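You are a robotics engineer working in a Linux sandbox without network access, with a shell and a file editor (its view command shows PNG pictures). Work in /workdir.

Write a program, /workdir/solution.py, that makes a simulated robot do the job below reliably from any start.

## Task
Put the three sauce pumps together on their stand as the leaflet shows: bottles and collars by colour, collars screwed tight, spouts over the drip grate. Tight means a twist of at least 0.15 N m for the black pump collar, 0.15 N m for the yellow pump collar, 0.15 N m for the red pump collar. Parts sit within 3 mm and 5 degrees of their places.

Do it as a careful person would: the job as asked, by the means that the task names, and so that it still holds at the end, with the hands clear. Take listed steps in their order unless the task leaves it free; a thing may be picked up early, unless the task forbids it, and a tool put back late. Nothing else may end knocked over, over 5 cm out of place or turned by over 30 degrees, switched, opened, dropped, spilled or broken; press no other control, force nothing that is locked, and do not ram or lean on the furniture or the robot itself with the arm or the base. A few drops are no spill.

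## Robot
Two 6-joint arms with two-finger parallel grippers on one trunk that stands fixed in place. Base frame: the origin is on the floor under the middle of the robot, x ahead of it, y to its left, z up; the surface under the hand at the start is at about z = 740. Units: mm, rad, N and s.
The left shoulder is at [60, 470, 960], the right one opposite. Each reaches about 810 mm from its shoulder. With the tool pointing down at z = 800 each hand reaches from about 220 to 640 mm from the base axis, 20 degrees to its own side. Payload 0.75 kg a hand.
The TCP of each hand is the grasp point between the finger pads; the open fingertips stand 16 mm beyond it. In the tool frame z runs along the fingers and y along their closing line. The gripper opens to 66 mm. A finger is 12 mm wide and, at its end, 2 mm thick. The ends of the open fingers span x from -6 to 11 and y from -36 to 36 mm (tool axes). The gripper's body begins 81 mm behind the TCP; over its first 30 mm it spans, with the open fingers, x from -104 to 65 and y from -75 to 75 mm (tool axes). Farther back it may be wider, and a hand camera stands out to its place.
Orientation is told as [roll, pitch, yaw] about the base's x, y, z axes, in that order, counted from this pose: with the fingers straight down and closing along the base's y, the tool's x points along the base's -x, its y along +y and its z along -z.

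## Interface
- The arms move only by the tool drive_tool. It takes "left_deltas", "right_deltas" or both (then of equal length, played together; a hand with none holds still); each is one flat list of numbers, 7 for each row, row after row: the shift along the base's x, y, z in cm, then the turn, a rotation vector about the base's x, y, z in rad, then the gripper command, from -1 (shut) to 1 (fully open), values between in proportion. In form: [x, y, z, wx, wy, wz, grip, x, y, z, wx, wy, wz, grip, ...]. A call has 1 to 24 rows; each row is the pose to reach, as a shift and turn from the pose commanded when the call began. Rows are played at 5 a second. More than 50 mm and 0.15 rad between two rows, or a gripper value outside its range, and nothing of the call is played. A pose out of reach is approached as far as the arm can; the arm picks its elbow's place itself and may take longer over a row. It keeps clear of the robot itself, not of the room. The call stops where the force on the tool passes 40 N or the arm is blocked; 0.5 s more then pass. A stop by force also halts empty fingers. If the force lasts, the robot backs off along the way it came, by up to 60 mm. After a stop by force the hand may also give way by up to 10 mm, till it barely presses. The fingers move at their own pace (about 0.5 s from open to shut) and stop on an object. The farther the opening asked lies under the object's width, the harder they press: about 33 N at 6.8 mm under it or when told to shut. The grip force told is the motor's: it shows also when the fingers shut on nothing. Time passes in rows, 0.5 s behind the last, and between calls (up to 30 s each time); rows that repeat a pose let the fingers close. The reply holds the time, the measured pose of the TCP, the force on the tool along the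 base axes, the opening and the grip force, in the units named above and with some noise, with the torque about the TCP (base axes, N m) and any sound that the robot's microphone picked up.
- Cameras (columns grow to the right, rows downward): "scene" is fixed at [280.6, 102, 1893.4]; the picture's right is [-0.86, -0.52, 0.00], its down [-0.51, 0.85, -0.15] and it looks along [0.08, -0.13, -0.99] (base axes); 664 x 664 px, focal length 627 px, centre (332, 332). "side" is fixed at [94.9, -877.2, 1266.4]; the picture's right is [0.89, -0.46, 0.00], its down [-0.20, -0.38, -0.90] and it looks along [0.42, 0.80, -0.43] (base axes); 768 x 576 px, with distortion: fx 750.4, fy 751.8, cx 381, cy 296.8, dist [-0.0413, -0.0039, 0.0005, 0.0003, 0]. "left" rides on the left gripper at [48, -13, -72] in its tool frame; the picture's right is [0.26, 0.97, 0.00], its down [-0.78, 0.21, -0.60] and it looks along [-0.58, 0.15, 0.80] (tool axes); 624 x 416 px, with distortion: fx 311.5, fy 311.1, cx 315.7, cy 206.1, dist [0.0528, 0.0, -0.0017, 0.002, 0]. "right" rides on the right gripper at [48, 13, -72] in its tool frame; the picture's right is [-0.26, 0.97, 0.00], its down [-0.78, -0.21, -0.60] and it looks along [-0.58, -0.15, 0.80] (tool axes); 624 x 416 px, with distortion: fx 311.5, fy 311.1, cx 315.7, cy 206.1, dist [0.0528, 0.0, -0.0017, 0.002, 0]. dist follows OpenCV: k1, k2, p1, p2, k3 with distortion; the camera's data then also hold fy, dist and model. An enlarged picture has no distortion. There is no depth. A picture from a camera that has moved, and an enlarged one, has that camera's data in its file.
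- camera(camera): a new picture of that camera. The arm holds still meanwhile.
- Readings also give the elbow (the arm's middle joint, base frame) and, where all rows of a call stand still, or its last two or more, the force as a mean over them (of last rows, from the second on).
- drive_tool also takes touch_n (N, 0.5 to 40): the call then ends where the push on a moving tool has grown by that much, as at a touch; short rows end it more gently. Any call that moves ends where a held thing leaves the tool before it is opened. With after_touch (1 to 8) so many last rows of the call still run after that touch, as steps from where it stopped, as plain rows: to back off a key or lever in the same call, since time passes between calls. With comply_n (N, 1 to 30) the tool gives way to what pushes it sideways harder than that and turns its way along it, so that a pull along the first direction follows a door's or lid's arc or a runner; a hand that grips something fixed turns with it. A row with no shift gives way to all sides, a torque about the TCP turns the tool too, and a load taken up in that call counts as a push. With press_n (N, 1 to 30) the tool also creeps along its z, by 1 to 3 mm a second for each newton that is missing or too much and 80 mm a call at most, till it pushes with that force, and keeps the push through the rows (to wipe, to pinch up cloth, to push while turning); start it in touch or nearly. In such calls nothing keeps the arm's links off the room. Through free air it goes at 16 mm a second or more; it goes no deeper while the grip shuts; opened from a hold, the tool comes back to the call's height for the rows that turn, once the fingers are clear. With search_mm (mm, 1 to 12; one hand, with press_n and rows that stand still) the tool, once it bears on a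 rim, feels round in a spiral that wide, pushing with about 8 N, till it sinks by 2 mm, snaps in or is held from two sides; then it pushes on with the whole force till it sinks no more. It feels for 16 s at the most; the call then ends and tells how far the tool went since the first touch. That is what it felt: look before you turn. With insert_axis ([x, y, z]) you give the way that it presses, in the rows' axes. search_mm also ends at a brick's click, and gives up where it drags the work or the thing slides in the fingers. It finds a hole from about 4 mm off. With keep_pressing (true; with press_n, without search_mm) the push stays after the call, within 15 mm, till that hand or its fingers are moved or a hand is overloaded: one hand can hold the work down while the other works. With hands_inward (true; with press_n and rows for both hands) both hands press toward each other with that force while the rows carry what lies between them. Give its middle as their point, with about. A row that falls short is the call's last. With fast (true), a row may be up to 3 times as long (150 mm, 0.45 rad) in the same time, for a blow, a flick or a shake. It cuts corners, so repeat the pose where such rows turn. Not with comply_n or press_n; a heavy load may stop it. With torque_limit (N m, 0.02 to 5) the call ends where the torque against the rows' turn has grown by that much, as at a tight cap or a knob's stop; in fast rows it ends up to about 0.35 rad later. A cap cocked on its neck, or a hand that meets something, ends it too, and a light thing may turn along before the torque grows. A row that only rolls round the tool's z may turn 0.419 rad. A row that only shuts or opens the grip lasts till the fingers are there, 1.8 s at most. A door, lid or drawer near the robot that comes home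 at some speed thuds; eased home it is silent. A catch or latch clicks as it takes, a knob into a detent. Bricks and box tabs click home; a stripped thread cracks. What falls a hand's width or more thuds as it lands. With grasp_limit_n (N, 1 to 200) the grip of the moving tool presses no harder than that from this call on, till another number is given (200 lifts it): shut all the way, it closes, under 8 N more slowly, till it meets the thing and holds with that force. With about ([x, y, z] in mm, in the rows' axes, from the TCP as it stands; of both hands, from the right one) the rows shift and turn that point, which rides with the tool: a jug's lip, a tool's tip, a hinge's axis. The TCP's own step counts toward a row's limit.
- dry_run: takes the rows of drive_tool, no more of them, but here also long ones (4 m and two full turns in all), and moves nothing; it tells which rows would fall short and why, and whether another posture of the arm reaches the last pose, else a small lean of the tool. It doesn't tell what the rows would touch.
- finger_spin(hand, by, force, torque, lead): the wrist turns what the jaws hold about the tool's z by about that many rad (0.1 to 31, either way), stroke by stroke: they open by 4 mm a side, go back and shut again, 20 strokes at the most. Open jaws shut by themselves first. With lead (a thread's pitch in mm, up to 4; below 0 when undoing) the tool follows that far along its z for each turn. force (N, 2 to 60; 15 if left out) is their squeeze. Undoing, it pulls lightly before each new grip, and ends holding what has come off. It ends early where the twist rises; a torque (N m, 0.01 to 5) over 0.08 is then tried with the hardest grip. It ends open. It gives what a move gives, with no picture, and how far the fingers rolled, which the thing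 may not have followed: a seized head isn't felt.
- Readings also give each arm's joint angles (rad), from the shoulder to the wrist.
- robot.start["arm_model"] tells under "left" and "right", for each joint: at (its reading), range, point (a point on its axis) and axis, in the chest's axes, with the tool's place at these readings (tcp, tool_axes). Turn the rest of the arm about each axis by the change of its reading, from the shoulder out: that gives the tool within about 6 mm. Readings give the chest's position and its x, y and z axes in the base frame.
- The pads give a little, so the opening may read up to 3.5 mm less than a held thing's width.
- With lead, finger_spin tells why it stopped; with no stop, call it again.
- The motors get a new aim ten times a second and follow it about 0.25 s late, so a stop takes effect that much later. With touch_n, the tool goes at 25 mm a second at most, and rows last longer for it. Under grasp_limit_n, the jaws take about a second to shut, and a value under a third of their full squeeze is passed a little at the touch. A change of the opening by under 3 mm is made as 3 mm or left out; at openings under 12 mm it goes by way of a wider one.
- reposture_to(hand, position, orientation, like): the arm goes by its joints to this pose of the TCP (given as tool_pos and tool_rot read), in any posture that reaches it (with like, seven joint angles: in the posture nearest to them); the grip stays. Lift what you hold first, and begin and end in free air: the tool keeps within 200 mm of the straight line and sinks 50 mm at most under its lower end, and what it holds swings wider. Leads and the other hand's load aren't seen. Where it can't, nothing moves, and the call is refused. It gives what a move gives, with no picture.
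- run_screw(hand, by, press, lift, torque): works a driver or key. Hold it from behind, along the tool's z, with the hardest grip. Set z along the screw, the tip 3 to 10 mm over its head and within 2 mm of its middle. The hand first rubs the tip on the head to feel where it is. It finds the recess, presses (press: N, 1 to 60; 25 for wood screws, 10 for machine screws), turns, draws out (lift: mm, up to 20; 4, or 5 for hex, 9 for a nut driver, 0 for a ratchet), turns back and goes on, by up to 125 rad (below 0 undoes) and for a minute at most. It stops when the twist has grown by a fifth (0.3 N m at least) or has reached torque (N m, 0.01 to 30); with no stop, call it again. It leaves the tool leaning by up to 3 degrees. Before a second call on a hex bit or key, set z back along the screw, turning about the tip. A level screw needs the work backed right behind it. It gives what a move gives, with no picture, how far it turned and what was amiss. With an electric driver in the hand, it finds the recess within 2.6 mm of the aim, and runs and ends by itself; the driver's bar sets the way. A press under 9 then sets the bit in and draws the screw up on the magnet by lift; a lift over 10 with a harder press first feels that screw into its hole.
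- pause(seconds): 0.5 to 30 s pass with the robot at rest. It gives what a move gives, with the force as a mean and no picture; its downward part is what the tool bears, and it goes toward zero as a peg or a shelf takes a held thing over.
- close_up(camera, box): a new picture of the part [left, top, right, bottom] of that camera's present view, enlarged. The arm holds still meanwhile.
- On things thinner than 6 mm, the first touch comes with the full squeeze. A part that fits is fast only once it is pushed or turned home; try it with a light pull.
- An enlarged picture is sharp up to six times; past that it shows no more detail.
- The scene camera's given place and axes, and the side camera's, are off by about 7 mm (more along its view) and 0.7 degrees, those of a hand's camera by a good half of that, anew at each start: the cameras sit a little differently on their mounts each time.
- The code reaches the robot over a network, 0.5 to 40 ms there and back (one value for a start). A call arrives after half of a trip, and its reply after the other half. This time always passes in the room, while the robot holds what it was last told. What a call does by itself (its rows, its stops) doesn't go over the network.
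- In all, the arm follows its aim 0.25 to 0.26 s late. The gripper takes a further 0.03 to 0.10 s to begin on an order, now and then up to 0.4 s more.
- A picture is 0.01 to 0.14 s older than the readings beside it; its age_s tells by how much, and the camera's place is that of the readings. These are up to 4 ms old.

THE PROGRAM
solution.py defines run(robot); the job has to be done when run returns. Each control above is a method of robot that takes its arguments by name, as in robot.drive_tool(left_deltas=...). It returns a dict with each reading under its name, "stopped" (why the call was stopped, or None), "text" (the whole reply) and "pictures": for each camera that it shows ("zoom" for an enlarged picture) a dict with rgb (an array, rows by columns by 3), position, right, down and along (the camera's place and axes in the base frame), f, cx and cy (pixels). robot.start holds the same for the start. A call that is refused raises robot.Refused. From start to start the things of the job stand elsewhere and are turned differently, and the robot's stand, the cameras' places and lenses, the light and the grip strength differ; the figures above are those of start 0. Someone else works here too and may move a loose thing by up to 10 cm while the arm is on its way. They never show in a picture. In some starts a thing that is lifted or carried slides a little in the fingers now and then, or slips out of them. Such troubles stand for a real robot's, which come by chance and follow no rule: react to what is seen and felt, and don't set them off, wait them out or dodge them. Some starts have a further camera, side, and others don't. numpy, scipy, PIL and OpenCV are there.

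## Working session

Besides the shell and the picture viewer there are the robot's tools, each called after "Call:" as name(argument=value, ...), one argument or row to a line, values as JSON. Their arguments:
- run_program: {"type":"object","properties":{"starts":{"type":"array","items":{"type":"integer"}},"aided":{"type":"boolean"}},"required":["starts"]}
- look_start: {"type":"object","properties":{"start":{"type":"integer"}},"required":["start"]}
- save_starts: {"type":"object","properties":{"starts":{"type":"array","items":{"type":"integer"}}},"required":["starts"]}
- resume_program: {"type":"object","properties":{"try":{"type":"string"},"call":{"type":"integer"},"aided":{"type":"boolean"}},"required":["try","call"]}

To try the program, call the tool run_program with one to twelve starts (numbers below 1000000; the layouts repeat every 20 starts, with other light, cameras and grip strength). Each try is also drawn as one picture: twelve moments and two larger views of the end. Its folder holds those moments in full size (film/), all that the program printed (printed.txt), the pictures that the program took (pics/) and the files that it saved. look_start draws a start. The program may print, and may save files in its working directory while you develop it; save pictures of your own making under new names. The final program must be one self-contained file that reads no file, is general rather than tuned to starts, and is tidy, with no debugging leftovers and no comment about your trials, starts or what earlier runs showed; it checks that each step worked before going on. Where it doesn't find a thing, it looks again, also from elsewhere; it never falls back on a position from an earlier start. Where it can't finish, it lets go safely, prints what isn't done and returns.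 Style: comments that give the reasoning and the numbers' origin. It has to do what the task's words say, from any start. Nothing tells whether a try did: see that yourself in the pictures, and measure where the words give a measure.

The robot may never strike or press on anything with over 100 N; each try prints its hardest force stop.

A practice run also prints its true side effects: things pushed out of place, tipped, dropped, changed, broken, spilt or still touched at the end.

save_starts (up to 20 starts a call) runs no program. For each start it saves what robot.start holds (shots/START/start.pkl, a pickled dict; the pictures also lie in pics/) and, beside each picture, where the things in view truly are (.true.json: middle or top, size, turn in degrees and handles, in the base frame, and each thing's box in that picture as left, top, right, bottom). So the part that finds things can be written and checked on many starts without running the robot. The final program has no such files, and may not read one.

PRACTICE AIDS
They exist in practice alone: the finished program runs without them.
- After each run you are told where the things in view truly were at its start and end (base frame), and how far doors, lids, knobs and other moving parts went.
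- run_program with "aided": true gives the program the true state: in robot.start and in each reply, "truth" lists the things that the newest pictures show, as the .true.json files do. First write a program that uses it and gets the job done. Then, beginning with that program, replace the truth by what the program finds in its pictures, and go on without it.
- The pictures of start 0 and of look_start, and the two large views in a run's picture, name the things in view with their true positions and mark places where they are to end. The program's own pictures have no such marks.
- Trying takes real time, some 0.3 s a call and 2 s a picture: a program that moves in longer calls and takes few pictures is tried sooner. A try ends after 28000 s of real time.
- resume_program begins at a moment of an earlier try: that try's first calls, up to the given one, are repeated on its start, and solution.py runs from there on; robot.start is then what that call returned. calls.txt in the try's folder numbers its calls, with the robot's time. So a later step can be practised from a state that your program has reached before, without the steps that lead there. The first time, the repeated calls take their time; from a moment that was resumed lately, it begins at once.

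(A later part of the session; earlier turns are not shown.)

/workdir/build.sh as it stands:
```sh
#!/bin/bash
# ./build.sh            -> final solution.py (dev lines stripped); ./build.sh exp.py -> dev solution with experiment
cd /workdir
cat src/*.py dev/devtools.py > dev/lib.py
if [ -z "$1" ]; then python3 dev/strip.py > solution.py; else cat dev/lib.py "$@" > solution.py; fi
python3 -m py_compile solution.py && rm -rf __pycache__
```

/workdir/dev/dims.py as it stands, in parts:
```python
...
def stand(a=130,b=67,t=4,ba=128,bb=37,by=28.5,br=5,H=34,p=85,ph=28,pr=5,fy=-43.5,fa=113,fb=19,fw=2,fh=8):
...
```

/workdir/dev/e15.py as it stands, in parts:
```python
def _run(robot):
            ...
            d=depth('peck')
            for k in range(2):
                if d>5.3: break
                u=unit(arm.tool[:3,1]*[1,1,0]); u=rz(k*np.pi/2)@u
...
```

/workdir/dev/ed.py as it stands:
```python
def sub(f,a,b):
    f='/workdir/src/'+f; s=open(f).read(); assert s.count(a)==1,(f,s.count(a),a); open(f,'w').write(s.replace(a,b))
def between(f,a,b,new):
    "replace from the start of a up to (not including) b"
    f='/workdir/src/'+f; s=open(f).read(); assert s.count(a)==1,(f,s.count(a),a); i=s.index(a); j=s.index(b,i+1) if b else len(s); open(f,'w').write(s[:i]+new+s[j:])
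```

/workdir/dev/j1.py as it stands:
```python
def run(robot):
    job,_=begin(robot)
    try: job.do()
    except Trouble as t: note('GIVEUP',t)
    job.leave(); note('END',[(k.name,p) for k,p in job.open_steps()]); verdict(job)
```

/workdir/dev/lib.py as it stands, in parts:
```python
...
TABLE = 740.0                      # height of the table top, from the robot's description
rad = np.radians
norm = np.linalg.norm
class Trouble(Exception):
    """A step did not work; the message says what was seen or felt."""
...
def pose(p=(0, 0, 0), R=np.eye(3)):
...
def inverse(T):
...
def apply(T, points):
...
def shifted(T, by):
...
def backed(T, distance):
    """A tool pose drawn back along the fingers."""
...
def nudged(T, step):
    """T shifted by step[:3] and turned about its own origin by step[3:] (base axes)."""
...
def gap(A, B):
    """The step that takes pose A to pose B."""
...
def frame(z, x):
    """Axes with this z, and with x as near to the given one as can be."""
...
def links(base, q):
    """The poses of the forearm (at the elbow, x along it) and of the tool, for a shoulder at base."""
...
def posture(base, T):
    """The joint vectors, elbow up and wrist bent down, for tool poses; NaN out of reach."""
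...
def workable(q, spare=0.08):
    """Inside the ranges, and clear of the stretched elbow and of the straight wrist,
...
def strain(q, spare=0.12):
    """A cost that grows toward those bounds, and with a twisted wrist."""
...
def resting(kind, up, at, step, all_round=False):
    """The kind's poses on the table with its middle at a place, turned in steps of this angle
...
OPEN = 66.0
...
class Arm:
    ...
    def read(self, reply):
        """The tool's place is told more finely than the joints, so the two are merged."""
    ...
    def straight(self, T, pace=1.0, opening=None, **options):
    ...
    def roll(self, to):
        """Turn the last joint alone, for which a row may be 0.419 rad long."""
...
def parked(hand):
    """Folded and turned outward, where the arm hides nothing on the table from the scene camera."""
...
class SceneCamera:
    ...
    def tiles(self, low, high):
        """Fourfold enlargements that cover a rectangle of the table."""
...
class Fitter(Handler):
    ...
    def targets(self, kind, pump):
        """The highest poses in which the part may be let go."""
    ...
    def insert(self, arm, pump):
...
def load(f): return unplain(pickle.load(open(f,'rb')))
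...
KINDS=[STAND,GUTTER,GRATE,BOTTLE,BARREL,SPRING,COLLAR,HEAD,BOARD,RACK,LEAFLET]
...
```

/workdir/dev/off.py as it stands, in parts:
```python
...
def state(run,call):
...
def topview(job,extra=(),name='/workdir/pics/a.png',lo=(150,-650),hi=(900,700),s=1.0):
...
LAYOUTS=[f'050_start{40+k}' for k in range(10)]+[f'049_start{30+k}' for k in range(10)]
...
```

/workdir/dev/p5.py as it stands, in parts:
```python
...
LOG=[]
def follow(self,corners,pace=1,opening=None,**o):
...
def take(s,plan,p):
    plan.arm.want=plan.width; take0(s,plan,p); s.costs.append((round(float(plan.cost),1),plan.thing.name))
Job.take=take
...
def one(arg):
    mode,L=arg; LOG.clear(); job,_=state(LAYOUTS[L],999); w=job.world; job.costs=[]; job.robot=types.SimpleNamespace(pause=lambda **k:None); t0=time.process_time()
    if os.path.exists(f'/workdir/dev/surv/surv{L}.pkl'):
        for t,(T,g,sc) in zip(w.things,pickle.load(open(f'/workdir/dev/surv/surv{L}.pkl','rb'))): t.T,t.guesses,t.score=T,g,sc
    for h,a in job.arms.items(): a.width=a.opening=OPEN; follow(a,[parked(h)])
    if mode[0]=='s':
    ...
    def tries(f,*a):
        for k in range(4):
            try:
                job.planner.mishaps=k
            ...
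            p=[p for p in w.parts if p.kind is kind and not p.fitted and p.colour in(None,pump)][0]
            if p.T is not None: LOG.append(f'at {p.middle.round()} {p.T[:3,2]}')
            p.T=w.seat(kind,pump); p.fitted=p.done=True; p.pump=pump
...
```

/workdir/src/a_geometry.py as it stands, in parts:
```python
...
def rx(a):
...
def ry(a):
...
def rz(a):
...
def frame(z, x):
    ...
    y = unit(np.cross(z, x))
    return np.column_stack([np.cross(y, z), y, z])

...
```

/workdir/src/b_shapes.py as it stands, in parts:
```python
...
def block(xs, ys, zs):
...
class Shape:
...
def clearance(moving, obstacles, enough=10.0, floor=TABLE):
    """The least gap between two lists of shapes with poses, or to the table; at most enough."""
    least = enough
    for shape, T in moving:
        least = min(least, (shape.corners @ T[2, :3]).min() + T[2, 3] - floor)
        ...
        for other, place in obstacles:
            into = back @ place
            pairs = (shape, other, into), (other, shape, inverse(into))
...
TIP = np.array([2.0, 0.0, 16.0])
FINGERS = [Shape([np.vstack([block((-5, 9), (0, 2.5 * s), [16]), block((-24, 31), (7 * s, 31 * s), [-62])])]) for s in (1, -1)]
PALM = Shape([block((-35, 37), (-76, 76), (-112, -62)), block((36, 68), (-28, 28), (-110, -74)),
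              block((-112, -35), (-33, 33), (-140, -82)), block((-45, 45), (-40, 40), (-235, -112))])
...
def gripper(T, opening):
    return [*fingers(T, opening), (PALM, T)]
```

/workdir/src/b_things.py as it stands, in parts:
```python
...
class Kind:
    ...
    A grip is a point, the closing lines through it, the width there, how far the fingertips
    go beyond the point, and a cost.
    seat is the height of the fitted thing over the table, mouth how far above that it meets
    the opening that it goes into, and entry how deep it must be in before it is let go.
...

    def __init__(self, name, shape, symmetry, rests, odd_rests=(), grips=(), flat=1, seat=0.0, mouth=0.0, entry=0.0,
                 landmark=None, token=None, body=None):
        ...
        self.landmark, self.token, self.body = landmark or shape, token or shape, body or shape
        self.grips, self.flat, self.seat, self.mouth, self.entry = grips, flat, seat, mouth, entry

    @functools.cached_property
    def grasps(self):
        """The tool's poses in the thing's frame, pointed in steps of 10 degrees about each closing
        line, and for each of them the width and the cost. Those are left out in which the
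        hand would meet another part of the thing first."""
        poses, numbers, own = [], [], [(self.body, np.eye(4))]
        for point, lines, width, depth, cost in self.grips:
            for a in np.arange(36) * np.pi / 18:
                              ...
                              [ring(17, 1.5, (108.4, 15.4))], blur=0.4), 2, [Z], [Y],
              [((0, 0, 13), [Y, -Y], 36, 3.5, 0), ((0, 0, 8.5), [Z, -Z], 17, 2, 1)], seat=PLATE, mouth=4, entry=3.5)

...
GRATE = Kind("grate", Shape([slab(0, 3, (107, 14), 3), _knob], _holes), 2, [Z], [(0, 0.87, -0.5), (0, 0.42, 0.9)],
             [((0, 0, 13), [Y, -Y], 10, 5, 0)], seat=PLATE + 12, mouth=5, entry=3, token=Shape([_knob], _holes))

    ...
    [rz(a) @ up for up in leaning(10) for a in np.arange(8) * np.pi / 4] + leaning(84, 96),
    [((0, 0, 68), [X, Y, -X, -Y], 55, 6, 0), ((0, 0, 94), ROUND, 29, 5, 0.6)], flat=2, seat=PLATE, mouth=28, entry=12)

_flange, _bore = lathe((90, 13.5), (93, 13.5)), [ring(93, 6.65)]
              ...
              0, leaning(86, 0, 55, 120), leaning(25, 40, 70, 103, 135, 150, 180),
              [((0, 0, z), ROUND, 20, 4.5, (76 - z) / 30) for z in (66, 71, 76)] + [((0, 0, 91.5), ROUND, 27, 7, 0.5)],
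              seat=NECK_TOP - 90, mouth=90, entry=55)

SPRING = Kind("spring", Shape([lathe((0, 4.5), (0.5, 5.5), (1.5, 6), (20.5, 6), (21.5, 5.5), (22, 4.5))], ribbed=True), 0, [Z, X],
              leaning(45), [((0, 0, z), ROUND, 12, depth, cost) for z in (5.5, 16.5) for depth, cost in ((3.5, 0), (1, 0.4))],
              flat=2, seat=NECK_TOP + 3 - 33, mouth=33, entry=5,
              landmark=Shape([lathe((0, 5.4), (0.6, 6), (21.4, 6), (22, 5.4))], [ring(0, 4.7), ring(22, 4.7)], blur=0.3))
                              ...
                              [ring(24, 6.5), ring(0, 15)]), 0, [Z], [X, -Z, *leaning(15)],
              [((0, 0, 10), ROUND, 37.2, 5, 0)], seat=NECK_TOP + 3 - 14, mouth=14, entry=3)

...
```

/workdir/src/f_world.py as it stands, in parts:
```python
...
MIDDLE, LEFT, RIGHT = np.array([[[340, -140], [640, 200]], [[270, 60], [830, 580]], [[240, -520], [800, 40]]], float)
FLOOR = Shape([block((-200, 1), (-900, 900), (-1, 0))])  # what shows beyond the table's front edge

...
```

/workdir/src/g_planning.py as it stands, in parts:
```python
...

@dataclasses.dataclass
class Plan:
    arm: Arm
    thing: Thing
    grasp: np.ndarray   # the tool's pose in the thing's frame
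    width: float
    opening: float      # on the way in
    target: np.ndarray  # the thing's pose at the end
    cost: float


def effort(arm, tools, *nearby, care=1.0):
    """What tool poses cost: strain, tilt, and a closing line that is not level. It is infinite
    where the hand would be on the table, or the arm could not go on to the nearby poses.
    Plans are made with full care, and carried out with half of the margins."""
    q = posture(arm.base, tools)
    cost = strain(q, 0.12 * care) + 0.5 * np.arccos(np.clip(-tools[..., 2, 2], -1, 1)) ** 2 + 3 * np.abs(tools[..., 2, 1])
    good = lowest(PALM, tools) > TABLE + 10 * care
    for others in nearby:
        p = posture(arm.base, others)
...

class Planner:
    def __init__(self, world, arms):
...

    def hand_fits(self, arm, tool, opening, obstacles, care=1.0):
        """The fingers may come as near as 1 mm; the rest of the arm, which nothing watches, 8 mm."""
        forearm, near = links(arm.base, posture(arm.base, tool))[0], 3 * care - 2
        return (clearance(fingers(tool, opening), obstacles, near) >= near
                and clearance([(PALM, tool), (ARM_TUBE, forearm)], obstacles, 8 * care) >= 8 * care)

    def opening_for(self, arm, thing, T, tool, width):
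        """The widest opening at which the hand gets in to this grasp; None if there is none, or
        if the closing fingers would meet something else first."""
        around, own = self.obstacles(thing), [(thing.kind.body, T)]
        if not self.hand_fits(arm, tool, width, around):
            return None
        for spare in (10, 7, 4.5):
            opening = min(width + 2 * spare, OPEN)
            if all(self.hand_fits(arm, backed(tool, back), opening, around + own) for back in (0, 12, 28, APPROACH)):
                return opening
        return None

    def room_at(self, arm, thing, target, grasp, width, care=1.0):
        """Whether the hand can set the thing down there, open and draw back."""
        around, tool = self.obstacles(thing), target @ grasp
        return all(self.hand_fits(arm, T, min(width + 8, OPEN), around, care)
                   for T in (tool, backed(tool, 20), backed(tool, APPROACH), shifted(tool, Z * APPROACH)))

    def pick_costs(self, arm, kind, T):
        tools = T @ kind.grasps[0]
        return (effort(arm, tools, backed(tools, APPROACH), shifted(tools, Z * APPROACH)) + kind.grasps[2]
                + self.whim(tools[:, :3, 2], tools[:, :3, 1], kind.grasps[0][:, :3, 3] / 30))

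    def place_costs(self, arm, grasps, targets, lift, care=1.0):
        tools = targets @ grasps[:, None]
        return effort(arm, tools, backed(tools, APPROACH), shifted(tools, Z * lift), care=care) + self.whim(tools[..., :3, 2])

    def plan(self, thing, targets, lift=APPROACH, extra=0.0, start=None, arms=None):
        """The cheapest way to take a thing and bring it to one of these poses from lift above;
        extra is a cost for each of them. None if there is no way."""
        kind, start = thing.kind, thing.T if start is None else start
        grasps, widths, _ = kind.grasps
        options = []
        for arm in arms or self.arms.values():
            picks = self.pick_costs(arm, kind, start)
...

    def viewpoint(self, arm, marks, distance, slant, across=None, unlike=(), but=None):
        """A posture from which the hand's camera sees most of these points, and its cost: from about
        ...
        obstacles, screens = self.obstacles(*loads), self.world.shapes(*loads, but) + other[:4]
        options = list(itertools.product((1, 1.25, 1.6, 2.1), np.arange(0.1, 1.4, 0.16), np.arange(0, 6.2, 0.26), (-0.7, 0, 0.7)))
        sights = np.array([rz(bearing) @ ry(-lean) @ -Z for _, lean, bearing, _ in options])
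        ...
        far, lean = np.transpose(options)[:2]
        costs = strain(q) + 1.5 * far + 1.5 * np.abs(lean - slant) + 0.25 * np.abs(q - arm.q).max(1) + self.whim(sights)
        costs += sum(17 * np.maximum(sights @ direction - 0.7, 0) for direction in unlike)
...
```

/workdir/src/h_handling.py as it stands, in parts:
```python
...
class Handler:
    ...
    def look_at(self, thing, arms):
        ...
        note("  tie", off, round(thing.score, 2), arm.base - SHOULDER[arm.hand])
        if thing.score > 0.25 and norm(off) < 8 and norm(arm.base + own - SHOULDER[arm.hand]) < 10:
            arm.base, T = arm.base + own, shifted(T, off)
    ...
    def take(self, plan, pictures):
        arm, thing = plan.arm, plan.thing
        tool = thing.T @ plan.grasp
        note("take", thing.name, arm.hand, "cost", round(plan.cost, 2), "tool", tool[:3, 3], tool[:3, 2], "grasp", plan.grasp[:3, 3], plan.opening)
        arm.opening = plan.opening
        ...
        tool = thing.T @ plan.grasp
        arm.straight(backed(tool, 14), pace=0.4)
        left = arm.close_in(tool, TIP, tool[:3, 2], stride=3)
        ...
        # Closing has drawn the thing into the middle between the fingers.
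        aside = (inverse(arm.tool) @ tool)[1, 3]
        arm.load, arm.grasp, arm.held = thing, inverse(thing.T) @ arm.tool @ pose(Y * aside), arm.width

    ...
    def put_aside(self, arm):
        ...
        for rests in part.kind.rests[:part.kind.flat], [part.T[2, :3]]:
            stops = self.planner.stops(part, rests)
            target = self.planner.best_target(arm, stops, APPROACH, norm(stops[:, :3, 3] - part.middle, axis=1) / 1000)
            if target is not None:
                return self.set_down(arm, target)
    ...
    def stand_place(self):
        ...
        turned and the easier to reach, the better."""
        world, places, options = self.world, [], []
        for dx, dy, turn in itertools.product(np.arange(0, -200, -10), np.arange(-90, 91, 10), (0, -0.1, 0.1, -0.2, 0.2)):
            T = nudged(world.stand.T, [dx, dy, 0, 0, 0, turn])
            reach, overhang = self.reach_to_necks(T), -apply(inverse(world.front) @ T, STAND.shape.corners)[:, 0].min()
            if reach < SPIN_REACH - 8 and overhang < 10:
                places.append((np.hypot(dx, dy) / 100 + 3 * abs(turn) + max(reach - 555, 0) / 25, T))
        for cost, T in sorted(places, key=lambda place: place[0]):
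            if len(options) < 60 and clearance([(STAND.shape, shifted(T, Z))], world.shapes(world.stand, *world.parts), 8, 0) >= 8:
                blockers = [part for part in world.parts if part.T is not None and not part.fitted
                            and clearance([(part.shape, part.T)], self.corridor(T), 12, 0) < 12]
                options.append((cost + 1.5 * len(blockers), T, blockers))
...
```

```bash
cd /workdir; cat > /tmp/e3.py <<'EOF'
import sys; sys.path.insert(0,'/workdir/dev')
from ed import *
sub('b_shapes.py','''FINGERS = [Shape([np.vstack([block((-5, 9), (0, 2.5 * s), [16]), block((-24, 31), (7 * s, 31 * s), [-62])])]) for s in (1, -1)]
''','''_tip, _root = block((-5, 9), (0, 2.5), [16]), block((-24, 31), (7, 31), [-62])
_edges = [np.vstack([_tip + (_root - _tip) * share for share in (0, 0.12, 0.3, 0.55, 1)]) * [1, s, 1] for s in (1, -1)]
FINGERS = [Shape([points]) for points in _edges]
''')
sub('b_shapes.py','''    return [*fingers(T, opening), (PALM, T)]
''','''    return [*fingers(T, opening), (PALM, T)]


def may_fit(tools, openings, obstacles, least):
    """A quick sieve for many tool poses: whether points on the hand's edges keep that gap."""
    sides = np.repeat([Y / 2, -Y / 2, 0 * Y], [*map(len, _edges), len(PALM.corners)], 0)
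    points = (np.vstack([*_edges, PALM.corners]) + openings[:, None, None] * sides) @ tools[:, :3, :3].transpose(0, 2, 1) + tools[:, None, :3, 3]
    good = points[..., 2].min(1) >= TABLE + least
    for shape, T in obstacles:
        near = np.flatnonzero(good & (norm(tools[:, :3, 3] - apply(T, shape.middle), axis=1) < shape.radius + 190))
        local = apply(inverse(T), points[near])
        rows, columns = np.nonzero(np.all(np.abs(local - shape.middle) < shape.half + least, -1))
        good[near[rows[shape.distance(local[rows, columns]) < least]]] = False
    return good
''')
sub('b_things.py','''    go beyond the point, and a cost.
''','''    go beyond the point, and a cost. Odd grips only serve to lay a thing down better.
''')
sub('b_things.py','grips=(), flat=1,','grips=(), odd_grips=(), flat=1,')
sub('b_things.py','self.grips, self.flat, self.seat, self.mouth, self.entry = grips, flat, seat, mouth, entry','self.grips, self.odd_grips = grips, odd_grips\n        self.flat, self.seat, self.mouth, self.entry = flat, seat, mouth, entry')
between('b_things.py','''    @functools.cached_property
    def grasps(self):''','        poses, numbers, own','''    @functools.cache
    def grasps(self, odd=False):
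        """The tool's poses in the thing's frame, pointed in steps of 10 degrees about each closing
        line, and for each of them the width and the cost. Those are left out in which the
        hand would meet another part of the thing first."""
''')
sub('b_things.py','cost in self.grips:','cost in [*self.grips, *self.odd_grips * odd]:')
sub('b_things.py','''              [((0, 0, 13), [Y, -Y], 36, 3.5, 0), ((0, 0, 8.5), [Z, -Z], 17, 2, 1)], seat''','''              [((0, 0, 13), [Y, -Y], 36, 3.5, 0)],
              [((x, 0, z), lines, width, 2.5, 0.5 + abs(x) / 50) for x in (-35, 0, 35)
               for z, lines, width in ((13, [Y, -Y], 36), (4, [Y, -Y], 36), (8.5, [Z, -Z], 17))], seat''')
sub('b_things.py','''[((0, 0, 13), [Y, -Y], 10, 5, 0)], seat''','''[((0, 0, 13), [Y, -Y], 10, 5, 0)], [((0, 0, 14), [X, -X], 24, 3, 0.5)],
             seat''')
sub('b_things.py','''((0, 0, 94), ROUND, 29, 5, 0.6)], flat=2,''','''((0, 0, 94), ROUND, 29, 5, 0.6)],
    [((0, 0, z), [X, Y, -X, -Y], 55, 4, 0.5) for z in (30, 50, 74)], flat=2,''')
sub('b_things.py','''[((0, 0, 91.5), ROUND, 27, 7, 0.5)],
''','''[((0, 0, 91.5), ROUND, 27, 7, 0.5)],
              [((0, 0, z), ROUND[::2], 8, 2, 0.5 + (42 - z) / 40) for z in (15, 30, 42)] + [((0, 0, 68), ROUND, 20, 1.5, 0.5)],
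''')
sub('b_things.py','''for depth, cost in ((3.5, 0), (1, 0.4))],
''','''for depth, cost in ((3.5, 0), (1, 0.4))],
              [((0, 0, 11), [Z, -Z], 22, 2, 0.5)], ''')
sub('b_things.py','0.5)],               flat=2','0.5)], flat=2')
sub('b_things.py','''[((0, 0, 10), ROUND, 37.2, 5, 0)], seat''','''[((0, 0, 10), ROUND, 37.2, 5, 0)], [((0, 0, 21), ROUND, 19.4, 2, 0.5)], seat''')
between('g_planning.py','@dataclasses.dataclass','class Planner:','''@dataclasses.dataclass
class Plan:
    arm: Arm
    thing: Thing
    entry: np.ndarray   # the tool's pose in the thing's frame as the fingers go in,
    grasp: np.ndarray   # and once they have closed
    width: float
    opening: float      # on the way in
    target: np.ndarray  # the thing's pose at the end
    cost: float


def sample(costs, count):
    """The indices of so many of the finite costs: most of the cheapest, and ever fewer of the dearer."""
    order = np.argsort(costs)[:np.isfinite(costs).sum()]
    return order if len(order) <= count else order[np.unique(np.int_(np.linspace(0, 1, count) ** 2 * (len(order) - 1)))]


''')
between('g_planning.py','    def hand_fits(','    def viewpoint(','''    def hand_fits(self, arm, tool, opening, obstacles, care=1.0):
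        """With full care the fingers come no nearer than 1 mm, and the rest of the arm, which nothing
        watches, no nearer than 8 mm. With half of it the fingers may graze."""
        forearm, near = links(arm.base, posture(arm.base, tool))[0], 3 * care - 2
        return (clearance(fingers(tool, opening), obstacles, near) >= near
                and clearance([(PALM, tool), (ARM_TUBE, forearm)], obstacles, 8 * care) >= 8 * care)

    def effort(self, arm, tools, widths, obstacles, lift=APPROACH, care=1.0):
        """What it costs to have the hand about these widths at these poses: strain, tilt, and a closing
        line that is not level. It is infinite where the hand does not fit, or the arm could not draw back and lift."""
        q = posture(arm.base, tools)
        cost = (strain(q, 0.12 * care) + 0.5 * np.arccos(np.clip(-tools[..., 2, 2], -1, 1)) ** 2 + 3 * np.abs(tools[..., 2, 1])
                + self.whim(tools[..., :3, 2], tools[..., :3, 1] / 2))
        good = np.isfinite(cost)
        for others in backed(tools, APPROACH), shifted(tools, Z * lift):
            p = posture(arm.base, others[good])
            good[good] = workable(p, 0.16 * care - 0.08) & (np.abs(p - q[good]).max(-1) < 1.3 - 0.4 * care)
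        good[good] = may_fit(tools[good], np.broadcast_to(widths, good.shape)[good] + 3 + 5 * care, obstacles, 3 * care - 2)
        return np.where(good, cost, np.inf)

    def opening_for(self, arm, thing, T, tool, grasp, width, care):
        """The widest opening at which the hand gets in to a thing that lies at T; None if there is none,
        or if the closing fingers, or the thing as they turn it, would meet something else."""
        around, own = self.obstacles(thing), [(thing.kind.body, T)]
        lying = clearance([(thing.shape, T)], around, 0)
        if self.hand_fits(arm, tool, width, around, care) and clearance([(thing.shape, tool @ inverse(grasp))], around, 0) > lying - 2:
            for spare in 10, 7, 1.5 + 3 * care:
                opening = min(width + 2 * spare, OPEN)
                if all(self.hand_fits(arm, backed(tool, back), opening, around + own, care) for back in (0, 12, 28, APPROACH)):
                    return opening
        return None

    def room_at(self, arm, thing, target, grasp, width, care):
        """Whether the hand can set the thing down there, open and draw back."""
        around, tool = self.obstacles(thing), target @ grasp
        return all(self.hand_fits(arm, T, min(width + 8, OPEN), around, care)
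                   for T in (tool, backed(tool, 20), backed(tool, APPROACH), shifted(tool, Z * APPROACH)))

    def plan(self, thing, targets, lift=APPROACH, extra=0.0, start=None, daring=0):
        """The cheapest way to take a thing and bring it to one of these poses from lift above; extra
        is a cost for each of them. None if there is no way. Daring 1 adds the odd grips, and fingers
        that go in up to 30 degrees askew and turn the thing as they close; 2 also halves the margins."""
        start, around, care = thing.T if start is None else start, self.obstacles(thing), 0.5 if daring > 1 else 1.0
        twists = rad([0, -15, 15, -30, 30] if daring else [0])
        grasps, widths, own = (np.concatenate([each] * len(twists)) for each in thing.kind.grasps(daring > 0))
        twists, tools = np.repeat(twists, len(grasps) // len(twists)), start @ grasps
        tools = backed(tools, -12)
        tools[:, :3, :3] = Rotation.from_rotvec(np.outer(twists, Z)).as_matrix() @ tools[:, :3, :3]
        tools, options = backed(tools, 12), []
        for arm in self.arms.values():
            picks = self.effort(arm, tools, widths, around, care=care) + own + 2 * np.abs(twists) + self.whim(grasps[:, :3, 3] / 30)
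            chosen = sample(picks, 100000 // len(targets))
            costs = picks[chosen, None] + self.effort(arm, targets @ grasps[chosen, None], widths[chosen, None], around, lift) + extra
            options += [(row[k], arm, g, k) for g, row in zip(chosen, costs) for k in np.argsort(row)[:6] if row[k] < np.inf]
        openings, best, checks = {}, None, 0
        for cost, arm, g, k in sorted(options, key=lambda option: option[0]):
            if (best and cost > best.cost) or checks > (150 if best else 600):
                break
            if (arm, g) not in openings:
                openings[arm, g] = self.opening_for(arm, thing, start, tools[g], grasps[g], widths[g], care)
                checks += 1
            if (opening := openings[arm, g]) is None:
                continue
            cost += 0.12 * (min(widths[g] + 20, OPEN) - opening)
            if not best or cost < best.cost:
                checks += 1
                if self.room_at(arm, thing, targets[k], grasps[g], widths[g], 1.0):
                    best = Plan(arm, thing, inverse(start) @ tools[g], grasps[g], widths[g], opening, targets[k], cost)
        return best

    def best_target(self, arm, targets, lift, extra=0.0):
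        """Which of these poses the hand best brings its load to as it is held; None if it can to none."""
        for care in 1.0, 0.5:
            costs = self.effort(arm, targets @ arm.grasp, arm.width, self.obstacles(arm.load), lift, care) + extra
            for k in sample(costs, 200):
                if self.room_at(arm, arm.load, targets[k], arm.grasp, arm.width, care):
                    return targets[k]
        return None

    def stops(self, thing, rests, keep_out=()):
        """Poses in which a thing can be left on the bare table, and their costs: it needs 20 mm of room
        all round and is best off with 45, and near is better than far. Room is read off a map with cells of 5 mm."""
        free = np.pad(np.ones(np.int_(np.ptp(BARE, axis=0) / 5) - 2, np.uint8), 1)
        for shape, T in [*self.world.shapes(thing), *keep_out, (FLOOR, self.world.front @ pose(X * 15))]:
            for hull in shape.hulls:
                cv2.fillConvexPoly(free, cv2.convexHull(np.int32((apply(T, hull.points)[:, :2] - BARE[0]) @ [[0, 0.2], [0.2, 0]])), 0)
        places = block(*[np.arange(low, high, 30) for low, high in BARE.T], [2])
        places = places[self.world.in_sight(places + Z * TABLE)]
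        lies = [levelled(thing.kind, T) for up in rests for T in resting(thing.kind, up, (0, 0), rad(30), True)]
        poses = np.array([shifted(T, place) for place in places for T in lies])
        points = thing.shape.skin[::len(thing.shape.skin) // 60] @ poses[:, :2, :3].transpose(0, 2, 1) + poses[:, None, :2, 3]
        i, j = np.clip(np.int_((points - BARE[0]) / 5), 0, np.subtract(free.shape, 1)).T
        room = 5 * cv2.distanceTransform(free, cv2.DIST_L2, 3)[i, j].min(0)
        costs = np.where(room < 20, np.inf, np.maximum(45 - room, 0) / 25 + norm(poses[:, :3, 3] - thing.middle, axis=1) / 1000)
        chosen = sample(costs + self.whim(poses[:, :2, 3] / 100), 350)
        if not len(chosen):
            raise Trouble(f"there is no room to set the {thing.name} down")
        return poses[chosen], costs[chosen]

    def plan_by_table(self, thing, targets, lift, keep_out=()):
        """A way to set a thing down on the table so that it can then be brought to one of the targets,
        with as little daring as it takes. Failing that, or with no targets, so that it is easy to take."""
        kind, around = thing.kind, self.obstacles(thing)
        stops, costs = self.stops(thing, kind.rests[:kind.flat], keep_out)
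        grasps, widths, own = kind.grasps()
        easy, onward = np.full((2, len(stops)), np.inf)
        for arm in self.arms.values():
            ends = own if targets is None else own + self.effort(arm, targets @ grasps[:, None], widths[:, None], around, lift).min(1)
            for least, bases in (easy, own), (onward, ends):
                some = sample(bases, 400)
                picks = self.effort(arm, shifted(stops, Z * -2)[:, None] @ grasps[some], widths[some], []) + bases[some]
                np.minimum(least, picks.min(1, initial=np.inf), out=least)
        for daring in range(3):
            for _ in range(5):
                plan = self.plan(thing, stops, extra=costs + onward, daring=daring)
                if plan is None:
                    break
                if targets is None or self.plan(thing, targets, lift, start=shifted(plan.target, Z * -2)):
                    return plan
                onward[np.abs(stops - plan.target).sum((1, 2)).argmin()] = np.inf
        # A thing that is upside down is best laid on its side, from where it can be stood up.
        plans = (self.plan(thing, stops, extra=costs + easy - stops[:, 2, 2], daring=daring) for daring in range(3))
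        return next(filter(None, plans), None)

''')
sub('f_world.py','''FLOOR = Shape(''','''BARE = np.array([[250.0, -500.0], [750.0, 540.0]])  # where things may be set down: the table reaches 40 mm farther
FLOOR = Shape(''')
between('h_handling.py','''        tool = thing.T @ plan.grasp
        note("take"''','        arm.straight(backed(tool, 14)','''        tool = thing.T @ plan.entry
        note("take", thing.name, arm.hand, "cost", round(plan.cost, 2), "tool", tool[:3, 3], tool[:3, 2], "grasp", plan.grasp[:3, 3], plan.opening, round(norm(gap(plan.entry, plan.grasp)[3:]), 2))
        arm.opening = plan.opening
        self.planner.travel(arm, posture(arm.base, backed(tool, APPROACH)))
        self.recheck(arm, thing, pictures)
        tool = thing.T @ plan.entry
''')
sub('h_handling.py','''        aside = (inverse(arm.tool) @ tool)[1, 3]
        arm.load, arm.grasp, arm.held = thing, inverse(thing.T) @ arm.tool @ pose(Y * aside), arm.width''','''        off = inverse(tool) @ arm.tool
        arm.load, arm.grasp, arm.held = thing, plan.grasp @ shifted(off, -Y * off[1, 3]), arm.width''')
sub('h_handling.py','''            stops = self.planner.stops(part, rests)
            target = self.planner.best_target(arm, stops, APPROACH, norm(stops[:, :3, 3] - part.middle, axis=1) / 1000)
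''','''            stops, costs = self.planner.stops(part, rests)
            target = self.planner.best_target(arm, stops, APPROACH, costs)
''')
between('h_handling.py','        world, places, options = self.world, [], []','        for cost, T in sorted(places','''        world, places, options = self.world, [], []
        grasps, widths, _ = GRATE.grasps()
        for dx, dy, turn in itertools.product(np.arange(0, -250, -10), np.arange(-150, 151, 10), np.arange(-0.3, 0.31, 0.1)):
            T = nudged(world.stand.T, [dx, dy, 0, 0, 0, turn])
            reach, overhang = self.reach_to_necks(T), -apply(inverse(world.front) @ T, STAND.shape.corners)[:, 0].min()
            if reach < SPIN_REACH - 8 and overhang < 40:
                # The gutter and the grate lie on the left, and are best put in by that hand.
                direct = np.isfinite(self.planner.effort(self.arms["left"], T @ pose([0, GUTTER_Y, GRATE.seat]) @ grasps, widths, [])).any()
                places.append((np.hypot(dx, dy) / 100 + 3 * abs(turn) + max(reach - 555, 0) / 25 + max(overhang, 0) / 10 + 1.5 * (not direct), T))
''')
EOF
python3 /tmp/e3.py; python3 - <<'EOF'
s=open('/workdir/dev/p5.py').read()
s=s.replace("    for h,a in job.arms.items(): a.width","""    truth=load(f'/workdir/runs/{LAYOUTS[L]}/tiles.pkl')['truth']; off=(np.subtract([i for i in truth if i['name']=='sauce stand'][0]['centre'],w.stand.middle))*[1,1,0]
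    for t in w.parts:
        c=[i for i in truth if i['name']==truthname(t)]
        if t.T is None or not c: continue
        i=min(c,key=lambda i:norm(np.subtract(i['centre'],t.middle)[:2])); T=t.T
        if norm(np.subtract(i['centre'],t.middle)[:2])>35: continue
        if i['tilt']<3 or (t.kind is SPRING and i['tilt']>177):
            T=pose(R=frame(Z,T[:3,0])); t.T=shifted(T,np.subtract(i['centre'],off)-apply(T,t.shape.middle))
        elif t.kind is SPRING and abs(i['tilt']-90)<5:
            T=levelled(t.kind,pose(R=frame(T[:3,2]*[1,1,0],Z))); t.T=shifted(T,np.subtract(i['centre'],off)-apply(T,t.shape.middle))
    for h,a in job.arms.items(): a.width""")
s=s.replace("for k in range(4):\n            try","for k in range(2):\n            try")
s=s.replace("s.costs.append((","LOG.append('askew') if norm(gap(plan.entry,plan.grasp)[3:])>.1 else 0; s.costs.append((")
s=s.replace("if p.T is not None: LOG","pickle.dump([(t.T,t.fitted,t.pump) for t in w.things],open(f'/tmp/case_{mode}_{L}_{kind.name}_{pump}.pkl','wb'))\n            if p.T is not None: LOG")
open('/workdir/dev/p5.py','w').write(s)
EOF
sleep 200; cat /tmp/s3.txt | sed -e "s/('spring', [^)]*), //g" -e "s/('spring', [^)]*)//g" | cut -c1-230
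```

```text
0 35s [('head', [-6, -10, -12], 68, 71, 0.44), ] low [] spr [0.96, 0.9, 0.86]
1 40s [] low [('black bottle', 0.27)] spr [0.88, 0.87, 0.84]
2 36s [] low [] spr [0.97, 0.85, 0.83]
3 35s [] low [('head', 0.31)] spr [0.79, 0.74, 0.68]
4 39s [('head', [5, 7, -12], 71, 81, 0.4), ] low [('black bottle', 0.32)] spr [0.77, 0.7, 0.7]
5 34s [('yellow bottle', [-11, 1, 8], 0, 0, 0.57), ('head', [-15, 0, 2], 45, 81, 0.38), ] low [] spr [0.9, 0.87, 0.79]
6 36s [] low [] spr [0.89, 0.8, 0.79]
7 39s [] low [] spr [0.79, 0.78, 0.72]
8 37s [] low [] spr [0.8, 0.75, 0.73]
9 37s [] low [] spr [0.88, 0.85, 0.78]
10 36s [] low [] spr [0.88, 0.85, 0.87]
11 36s [('grate', [-2, -2, 0], 24, 0, 0.68), ] low [] spr [0.82, 0.77, 0.67]
12 37s [] low [] spr [0.89, 0.84, 0.73]
13 47s [('head', [12, -24, -46], 83, 34, 0.4), ] low [] spr [0.86, 0.85, 0.71]
14 38s [] low [('head', 0.35), ('head', 0.34)] spr [0.89, 0.8, 0.67]
15 37s [] low [] spr [0.89, 0.84, 0.67]
```

```bash
cd /workdir; sed -i 's/norm(off) < 8 and/norm(off) < 6.5 and/' src/h_handling.py; sleep 70; tail -8 /tmp/s3.txt | sed -e "s/('spring', [^)]*), //g" -e "s/('spring', [^)]*)//g" | cut -c1-230; ./build.sh dev/j1.py; cat > /tmp/prof.py <<'EOF'
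import sys; sys.path.insert(0,'/workdir/dev')
import p5, cProfile, pstats
cProfile.run("print(p5.one(('0',int(sys.argv[1]))))",'/tmp/prof')
pstats.Stats('/tmp/prof').sort_stats('cumtime').print_stats(28)
EOF
python3 /tmp/prof.py 1 > /tmp/a.txt 2>&1 & python3 dev/p5.py 0 14; wait; cut -c1-150 /tmp/a.txt | grep -v '^$'
```

```text
16 35s [] low [] spr [0.96, 0.84, 0.83]
17 36s [] low [('head', 0.34)] spr [0.9, 0.91, 0.75]
18 35s [] low [] spr [0.71, 0.67, 0.68]
19 34s [] low [] spr [0.89, 0.89, 0.57]

real	6m57.819s
user	12m10.018s
sys	0m10.391s
14 stand [533. -40.] 171 87s reach 561 [(2.6, 'black bottle'), (2.8, 'barrel')] stand[-80, -70]; leg; regrasp gutter x8; !the gutter cannot be brought to its place; regrasp gutter x8; !the gutter cannot be brought to its place; FAILED gutter None; at [520. 460. 749.] [0. 0. 1.]; regrasp black bottle; regrasp barrel; regrasp black collar
1 stand [454.  19.] -9 89s reach 551 [(2.9, 'barrel'), (3.5, 'head')] stand[-70, 60]; leg; regrasp grate; regrasp barrel
Sat Dec 26 21:38:16 2026    /tmp/prof
         94171560 function calls (94066389 primitive calls) in 88.871 seconds
   Ordered by: cumulative time
   List reduced from 475 to 28 due to restriction <28>
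   ncalls  tottime  percall  cumtime  percall filename:lineno(function)
        1    0.000    0.000   88.871   88.871 {built-in method builtins.exec}
        1    0.000    0.000   88.871   88.871 <string>:1(<module>)
        1    0.001    0.001   88.871   88.871 /workdir/dev/p5.py:67(one)
       18    0.000    0.000   88.858    4.937 /workdir/dev/p5.py:89(tries)
       17    0.000    0.000   85.302    5.018 /workdir/dev/lib.py:2532(fit_part)
       42    0.001    0.000   85.299    2.031 /workdir/dev/lib.py:2516(advance)
       19    0.004    0.000   61.998    3.263 /workdir/dev/lib.py:2358(fetch)
    32695    7.138    0.000   43.676    0.001 /workdir/dev/lib.py:300(clearance)
       60    1.511    0.025   42.317    0.705 /workdir/dev/lib.py:1748(viewpoint)
       20    0.004    0.000   35.719    1.786 /workdir/dev/lib.py:1902(look_at)
       17    0.001    0.000   22.787    1.340 /workdir/dev/lib.py:2230(insert)
       54    0.098    0.002   22.251    0.412 /workdir/dev/lib.py:1662(plan)
      100    0.002    0.000   19.268    0.193 /workdir/dev/lib.py:1795(travel)
      115    0.032    0.000   18.577    0.162 /workdir/dev/lib.py:1775(route)
   191619    0.582    0.000   17.948    0.000 /workdir/dev/lib.py:100(frame)
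1313287/1208393    0.375    0.000   17.680    0.000 {built-in method builtins.all}
  2718663    8.323    0.000   15.380    0.000 /workdir/dev/lib.py:309(<genexpr>)
       17    0.001    0.000   15.308    0.900 /workdir/dev/lib.py:2217(lookers_for)
       12    0.341    0.028   13.532    1.128 /workdir/dev/lib.py:376(grasps)
  1451546    4.517    0.000    8.689    0.000 /workdir/dev/lib.py:67(inverse)
  2608934    8.557    0.000    8.557    0.000 {method 'reduce' of 'numpy.ufunc' objects}
     5719    0.705    0.000    7.472    0.001 /workdir/dev/lib.py:679(hidden)
  1733073    7.238    0.000    7.428    0.000 /workdir/dev/lib.py:71(apply)
```

```bash
cd /workdir; cat > /tmp/e4.py <<'EOF'
import sys; sys.path.insert(0,'/workdir/dev')
from ed import *
between('b_shapes.py','    least = enough\n','            into = back @ place','''    least, radii = enough, np.array([other.radius for other, _ in obstacles])
    middles = np.reshape([place[:3, :3] @ other.middle + place[:3, 3] for other, place in obstacles], (-1, 3))
    for shape, T in moving:
        least = min(least, (shape.corners @ T[2, :3]).min() + T[2, 3] - floor)
        back = inverse(T)
        beyond = norm(np.maximum(np.abs(apply(back, middles) - shape.middle) - shape.half, 0), axis=1) - radii
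        for other, place in itertools.compress(obstacles, beyond < max(least, 0)):
''')
sub('a_geometry.py','''    return np.column_stack([np.cross(y, z), y, z])''','''    return np.stack([np.cross(y, z), y, z], -1)''')
between('g_planning.py','        options = list(itertools.product((1, 1.25','        costs = strain(q) + 1.5 * far','''        far, lean, sights = VIEWS["far"], VIEWS["lean"], VIEWS["sight"]
        tools = shifted(VIEWS["camera"], point - sights * distance * far[:, None]) @ inverse(arm.mount)
        q = posture(arm.base, tools)
''')
sub('g_planning.py','''

@dataclasses.dataclass''','''
# Ways to look at a point: the distance as a multiple of the best one, the angle from the vertical, the
# bearing and the camera's roll. The point is put 0.3 rad above the picture's middle, clear of the fingers.
VIEWS = np.array([(far, lean, rz(bearing) @ ry(-lean) @ -Z, pose(R=rz(bearing) @ ry(-lean) @ frame(-Z, -Y) @ rz(roll) @ rx(-0.3)))
                  for far, lean, bearing, roll
                  in itertools.product((1, 1.25, 1.6, 2.1), np.arange(0.1, 1.4, 0.16), np.arange(0, 6.2, 0.26), (-0.7, 0, 0.7))],
                 [("far", float), ("lean", float), ("sight", float, 3), ("camera", float, (4, 4))])


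@dataclasses.dataclass''')
sub('g_planning.py','''        tools, options = backed(tools, 12), []
''','''        tools, options, extra = backed(tools, 12), [], np.broadcast_to(extra, len(targets))
        targets, extra = targets[np.isfinite(extra)], extra[np.isfinite(extra)]
''')
sub('g_planning.py','sample(picks, 100000 // len(targets))','sample(picks, 150000 // (len(targets) + 1))')
sub('g_planning.py','/ 100), 350)','/ 100), 1500)')
sub('g_planning.py','some = sample(bases, 400)','some = sample(bases, 200)')
sub('g_planning.py','''onward[np.abs(stops - plan.target).sum((1, 2)).argmin()] = np.inf''','''onward[np.abs((stops - plan.target) * [50, 50, 50, 1]).max((1, 2)) < 40] = np.inf''')
EOF
python3 /tmp/e4.py; ./build.sh dev/j1.py; python3 - <<'EOF'
import sys; sys.path.insert(0,'/workdir/dev')
from off import *
s=rz(1.0)@ry(-0.5)@-Z
print(frame(s,np.cross(s,Z)), rz(1.0)@ry(-0.5)@frame(-Z,-Y))
EOF
time python3 dev/p5.py 0 14 18 13 16
```

```text
[[ 0.84 -0.47  0.26]
 [-0.54 -0.74  0.4 ]
 [ 0.   -0.48 -0.88]] [[ 0.84 -0.47  0.26]
 [-0.54 -0.74  0.4 ]
 [ 0.   -0.48 -0.88]]
14 stand [533. -40.] 171 45s reach 561 [(2.4, 'black bottle'), (2.8, 'barrel')] stand[-80, -70]; leg; regrasp gutter x8; !the gutter cannot be brought to its place; regrasp gutter x8; !the gutter cannot be brought to its place; FAILED gutter None; at [520. 460. 749.] [0. 0. 1.]; regrasp black bottle; regrasp barrel; regrasp black collar
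18 stand [486.  15.] 18 58s reach 558 [(1.9, 'black bottle'), (5.1, 'head')] stand[-80, 30]; leg; regrasp black bottle x8; !the bottle cannot be brought to its place; regrasp black bottle x8; !the bottle cannot be brought to its place; FAILED bottle black; at [670. 460. 768.] [ 0.66 -0.75 -0.  ]; regrasp barrel
13 stand [532.  97.] -92 35s reach 561 [(2.0, 'head'), (3.4, 'yellow bottle')] stand[-160, 10]; leg; regrasp yellow bottle; askew; regrasp barrel; !no hand can take the barrel as it lies; regrasp barrel; !no hand can take the barrel as it lies; FAILED barrel yellow; at [ 672. -122.  754.] [ 1.   -0.07 -0.  ]; regrasp barrel; !no hand can take the barrel as it lies; regrasp barrel; !no hand can take the barrel as it lies; FAILED barrel red; at [ 710. -269.  750.] [-0.05  1.    0.08]
16 stand [496. -78.] -15 38s reach 568 [(3.5, 'red bottle'), (3.6, 'barrel')] stand[-80, -60]; leg; regrasp gutter x2; askew; regrasp grate; regrasp red bottle; regrasp barrel x2; !no hand can take the barrel as it lies; regrasp barrel; !no hand can take the barrel as it lies; FAILED barrel red; at [ 746. -383.  750.] [-0.3   0.95  0.07]
real	1m35.271s
user	2m53.328s
sys	0m3.018s
```

```bash
cd /workdir; cat > dev/case.py <<'EOF'
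from p5 import *
def case(name):
    _,mode,L,kind,pump=name.split('_'); job,_=state(LAYOUTS[int(L)],999); w=job.world
    for t,(T,f,p) in zip(w.things,pickle.load(open(f'/tmp/{name}.pkl','rb'))): t.T,t.fitted,t.pump=T,f,p; t.done=f
    for h,a in job.arms.items(): a.width=a.opening=OPEN; follow(a,[parked(h)])
    K=[k for k in KINDS if k.name==kind][0]; pump=None if pump=='None' else pump
    return job,K,pump,[p for p in w.parts if p.kind is K and not p.fitted and p.colour in(None,pump)]
EOF
cat > /tmp/v.py <<'EOF'
import sys; sys.path.insert(0,'/workdir/dev')
from case import *
for name in ('case_0_14_gutter_None','case_0_18_bottle_black'):
    job,K,pump,parts=case(name); P=job.planner; t=parts[0]; tg=job.targets(K,pump); g,wd,own=K.grasps(); around=P.obstacles(t)
    stops,costs=P.stops(t,K.rests[:K.flat]); print(name,len(stops),len(g),job.world.stand.T[:3,3],tg[0][:3,3])
    topview(job,[(t.shape,T) for T in stops[::6]],name=f'/workdir/pics/{K.name}.png',s=0.7)
    for arm in job.arms.values():
        ends=P.effort(arm,tg@g[:,None],wd[:,None],around,K.entry+20).min(1); free=P.effort(arm,tg@g[:,None],wd[:,None],[],K.entry+20).min(1)
        print(arm.hand,'ends',np.isfinite(ends).sum(),np.isfinite(free).sum(),'tilts',sorted(set(np.round(np.degrees(np.arccos(-g[np.isfinite(ends),2,2]))))))
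        picks=P.effort(arm,shifted(stops,Z*-2)[:,None]@g,wd,[])
        on=(picks+ends).min(1); print('  easy',np.isfinite(picks.min(1)).sum(),'onward',np.isfinite(on).sum(),stops[np.argsort(on)[:5],:3,3].round().tolist())
        print('  pick now',np.isfinite(P.effort(arm,t.T@g,wd,around)).sum())
cv2.imwrite('/workdir/pics/a.png',np.hstack([cv2.imread(f'/workdir/pics/{k}.png') for k in ('gutter','bottle')]))
EOF
python3 /tmp/v.py
```

```text
case_0_14_gutter_None 69 42 [ 452.64 -110.14  740.01] [463.69 -68.07 746.52]
left ends 0 2 tilts []
  easy 29 onward 0 [[520.0, 460.0, 742.0], [550.0, 460.0, 742.0], [580.0, 460.0, 742.0], [520.0, 460.0, 742.0], [490.0, 460.0, 742.0]]
  pick now 7
right ends 18 20 tilts [np.float64(0.0), np.float64(10.0), np.float64(20.0), np.float64(30.0), np.float64(40.0)]
  easy 0 onward 0 [[520.0, 460.0, 742.0], [550.0, 460.0, 742.0], [580.0, 460.0, 742.0], [520.0, 460.0, 742.0], [490.0, 460.0, 742.0]]
  pick now 0
case_0_18_bottle_black 559 712 [405.53  45.36 740.01] [315.88  45.88 762.01]
left ends 616 644 tilts [np.float64(0.0), np.float64(10.0), np.float64(20.0), np.float64(nan), np.float64(30.0), np.float64(40.0), np.float64(nan), np.float64(50.0), np.float64(nan), np.float64(nan), np.float64(60.0), np.float64(nan), np.float64(nan), np.float64(nan), np.float64(nan), np.float64(nan), np.float64(70.0), np.float64(80.0), np.float64(nan), np.float64(nan)]
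  easy 356 onward 352 [[580.0, 100.0, 742.0], [580.0, 100.0, 742.0], [580.0, 100.0, 742.0], [670.0, 460.0, 742.0], [670.0, 460.0, 742.0]]
  pick now 8
right ends 608 628 tilts [np.float64(0.0), np.float64(nan), np.float64(10.0), np.float64(20.0), np.float64(nan), np.float64(30.0), np.float64(40.0), np.float64(nan), np.float64(50.0), np.float64(nan), np.float64(60.0), np.float64(nan), np.float64(nan), np.float64(nan), np.float64(nan), np.float64(nan), np.float64(70.0), np.float64(80.0), np.float64(nan), np.float64(nan)]
  easy 326 onward 299 [[490.0, -80.0, 742.0], [460.0, -80.0, 742.0], [490.0, -80.0, 742.0], [430.0, -80.0, 742.0], [460.0, -80.0, 742.0]]
  pick now 0/tmp/v.py:9: RuntimeWarning: invalid value encountered in arccos
  print(arm.hand,'ends',np.isfinite(ends).sum(),np.isfinite(free).sum(),'tilts',sorted(set(np.round(np.degrees(np.arccos(-g[np.isfinite(ends),2,2]))))))
```

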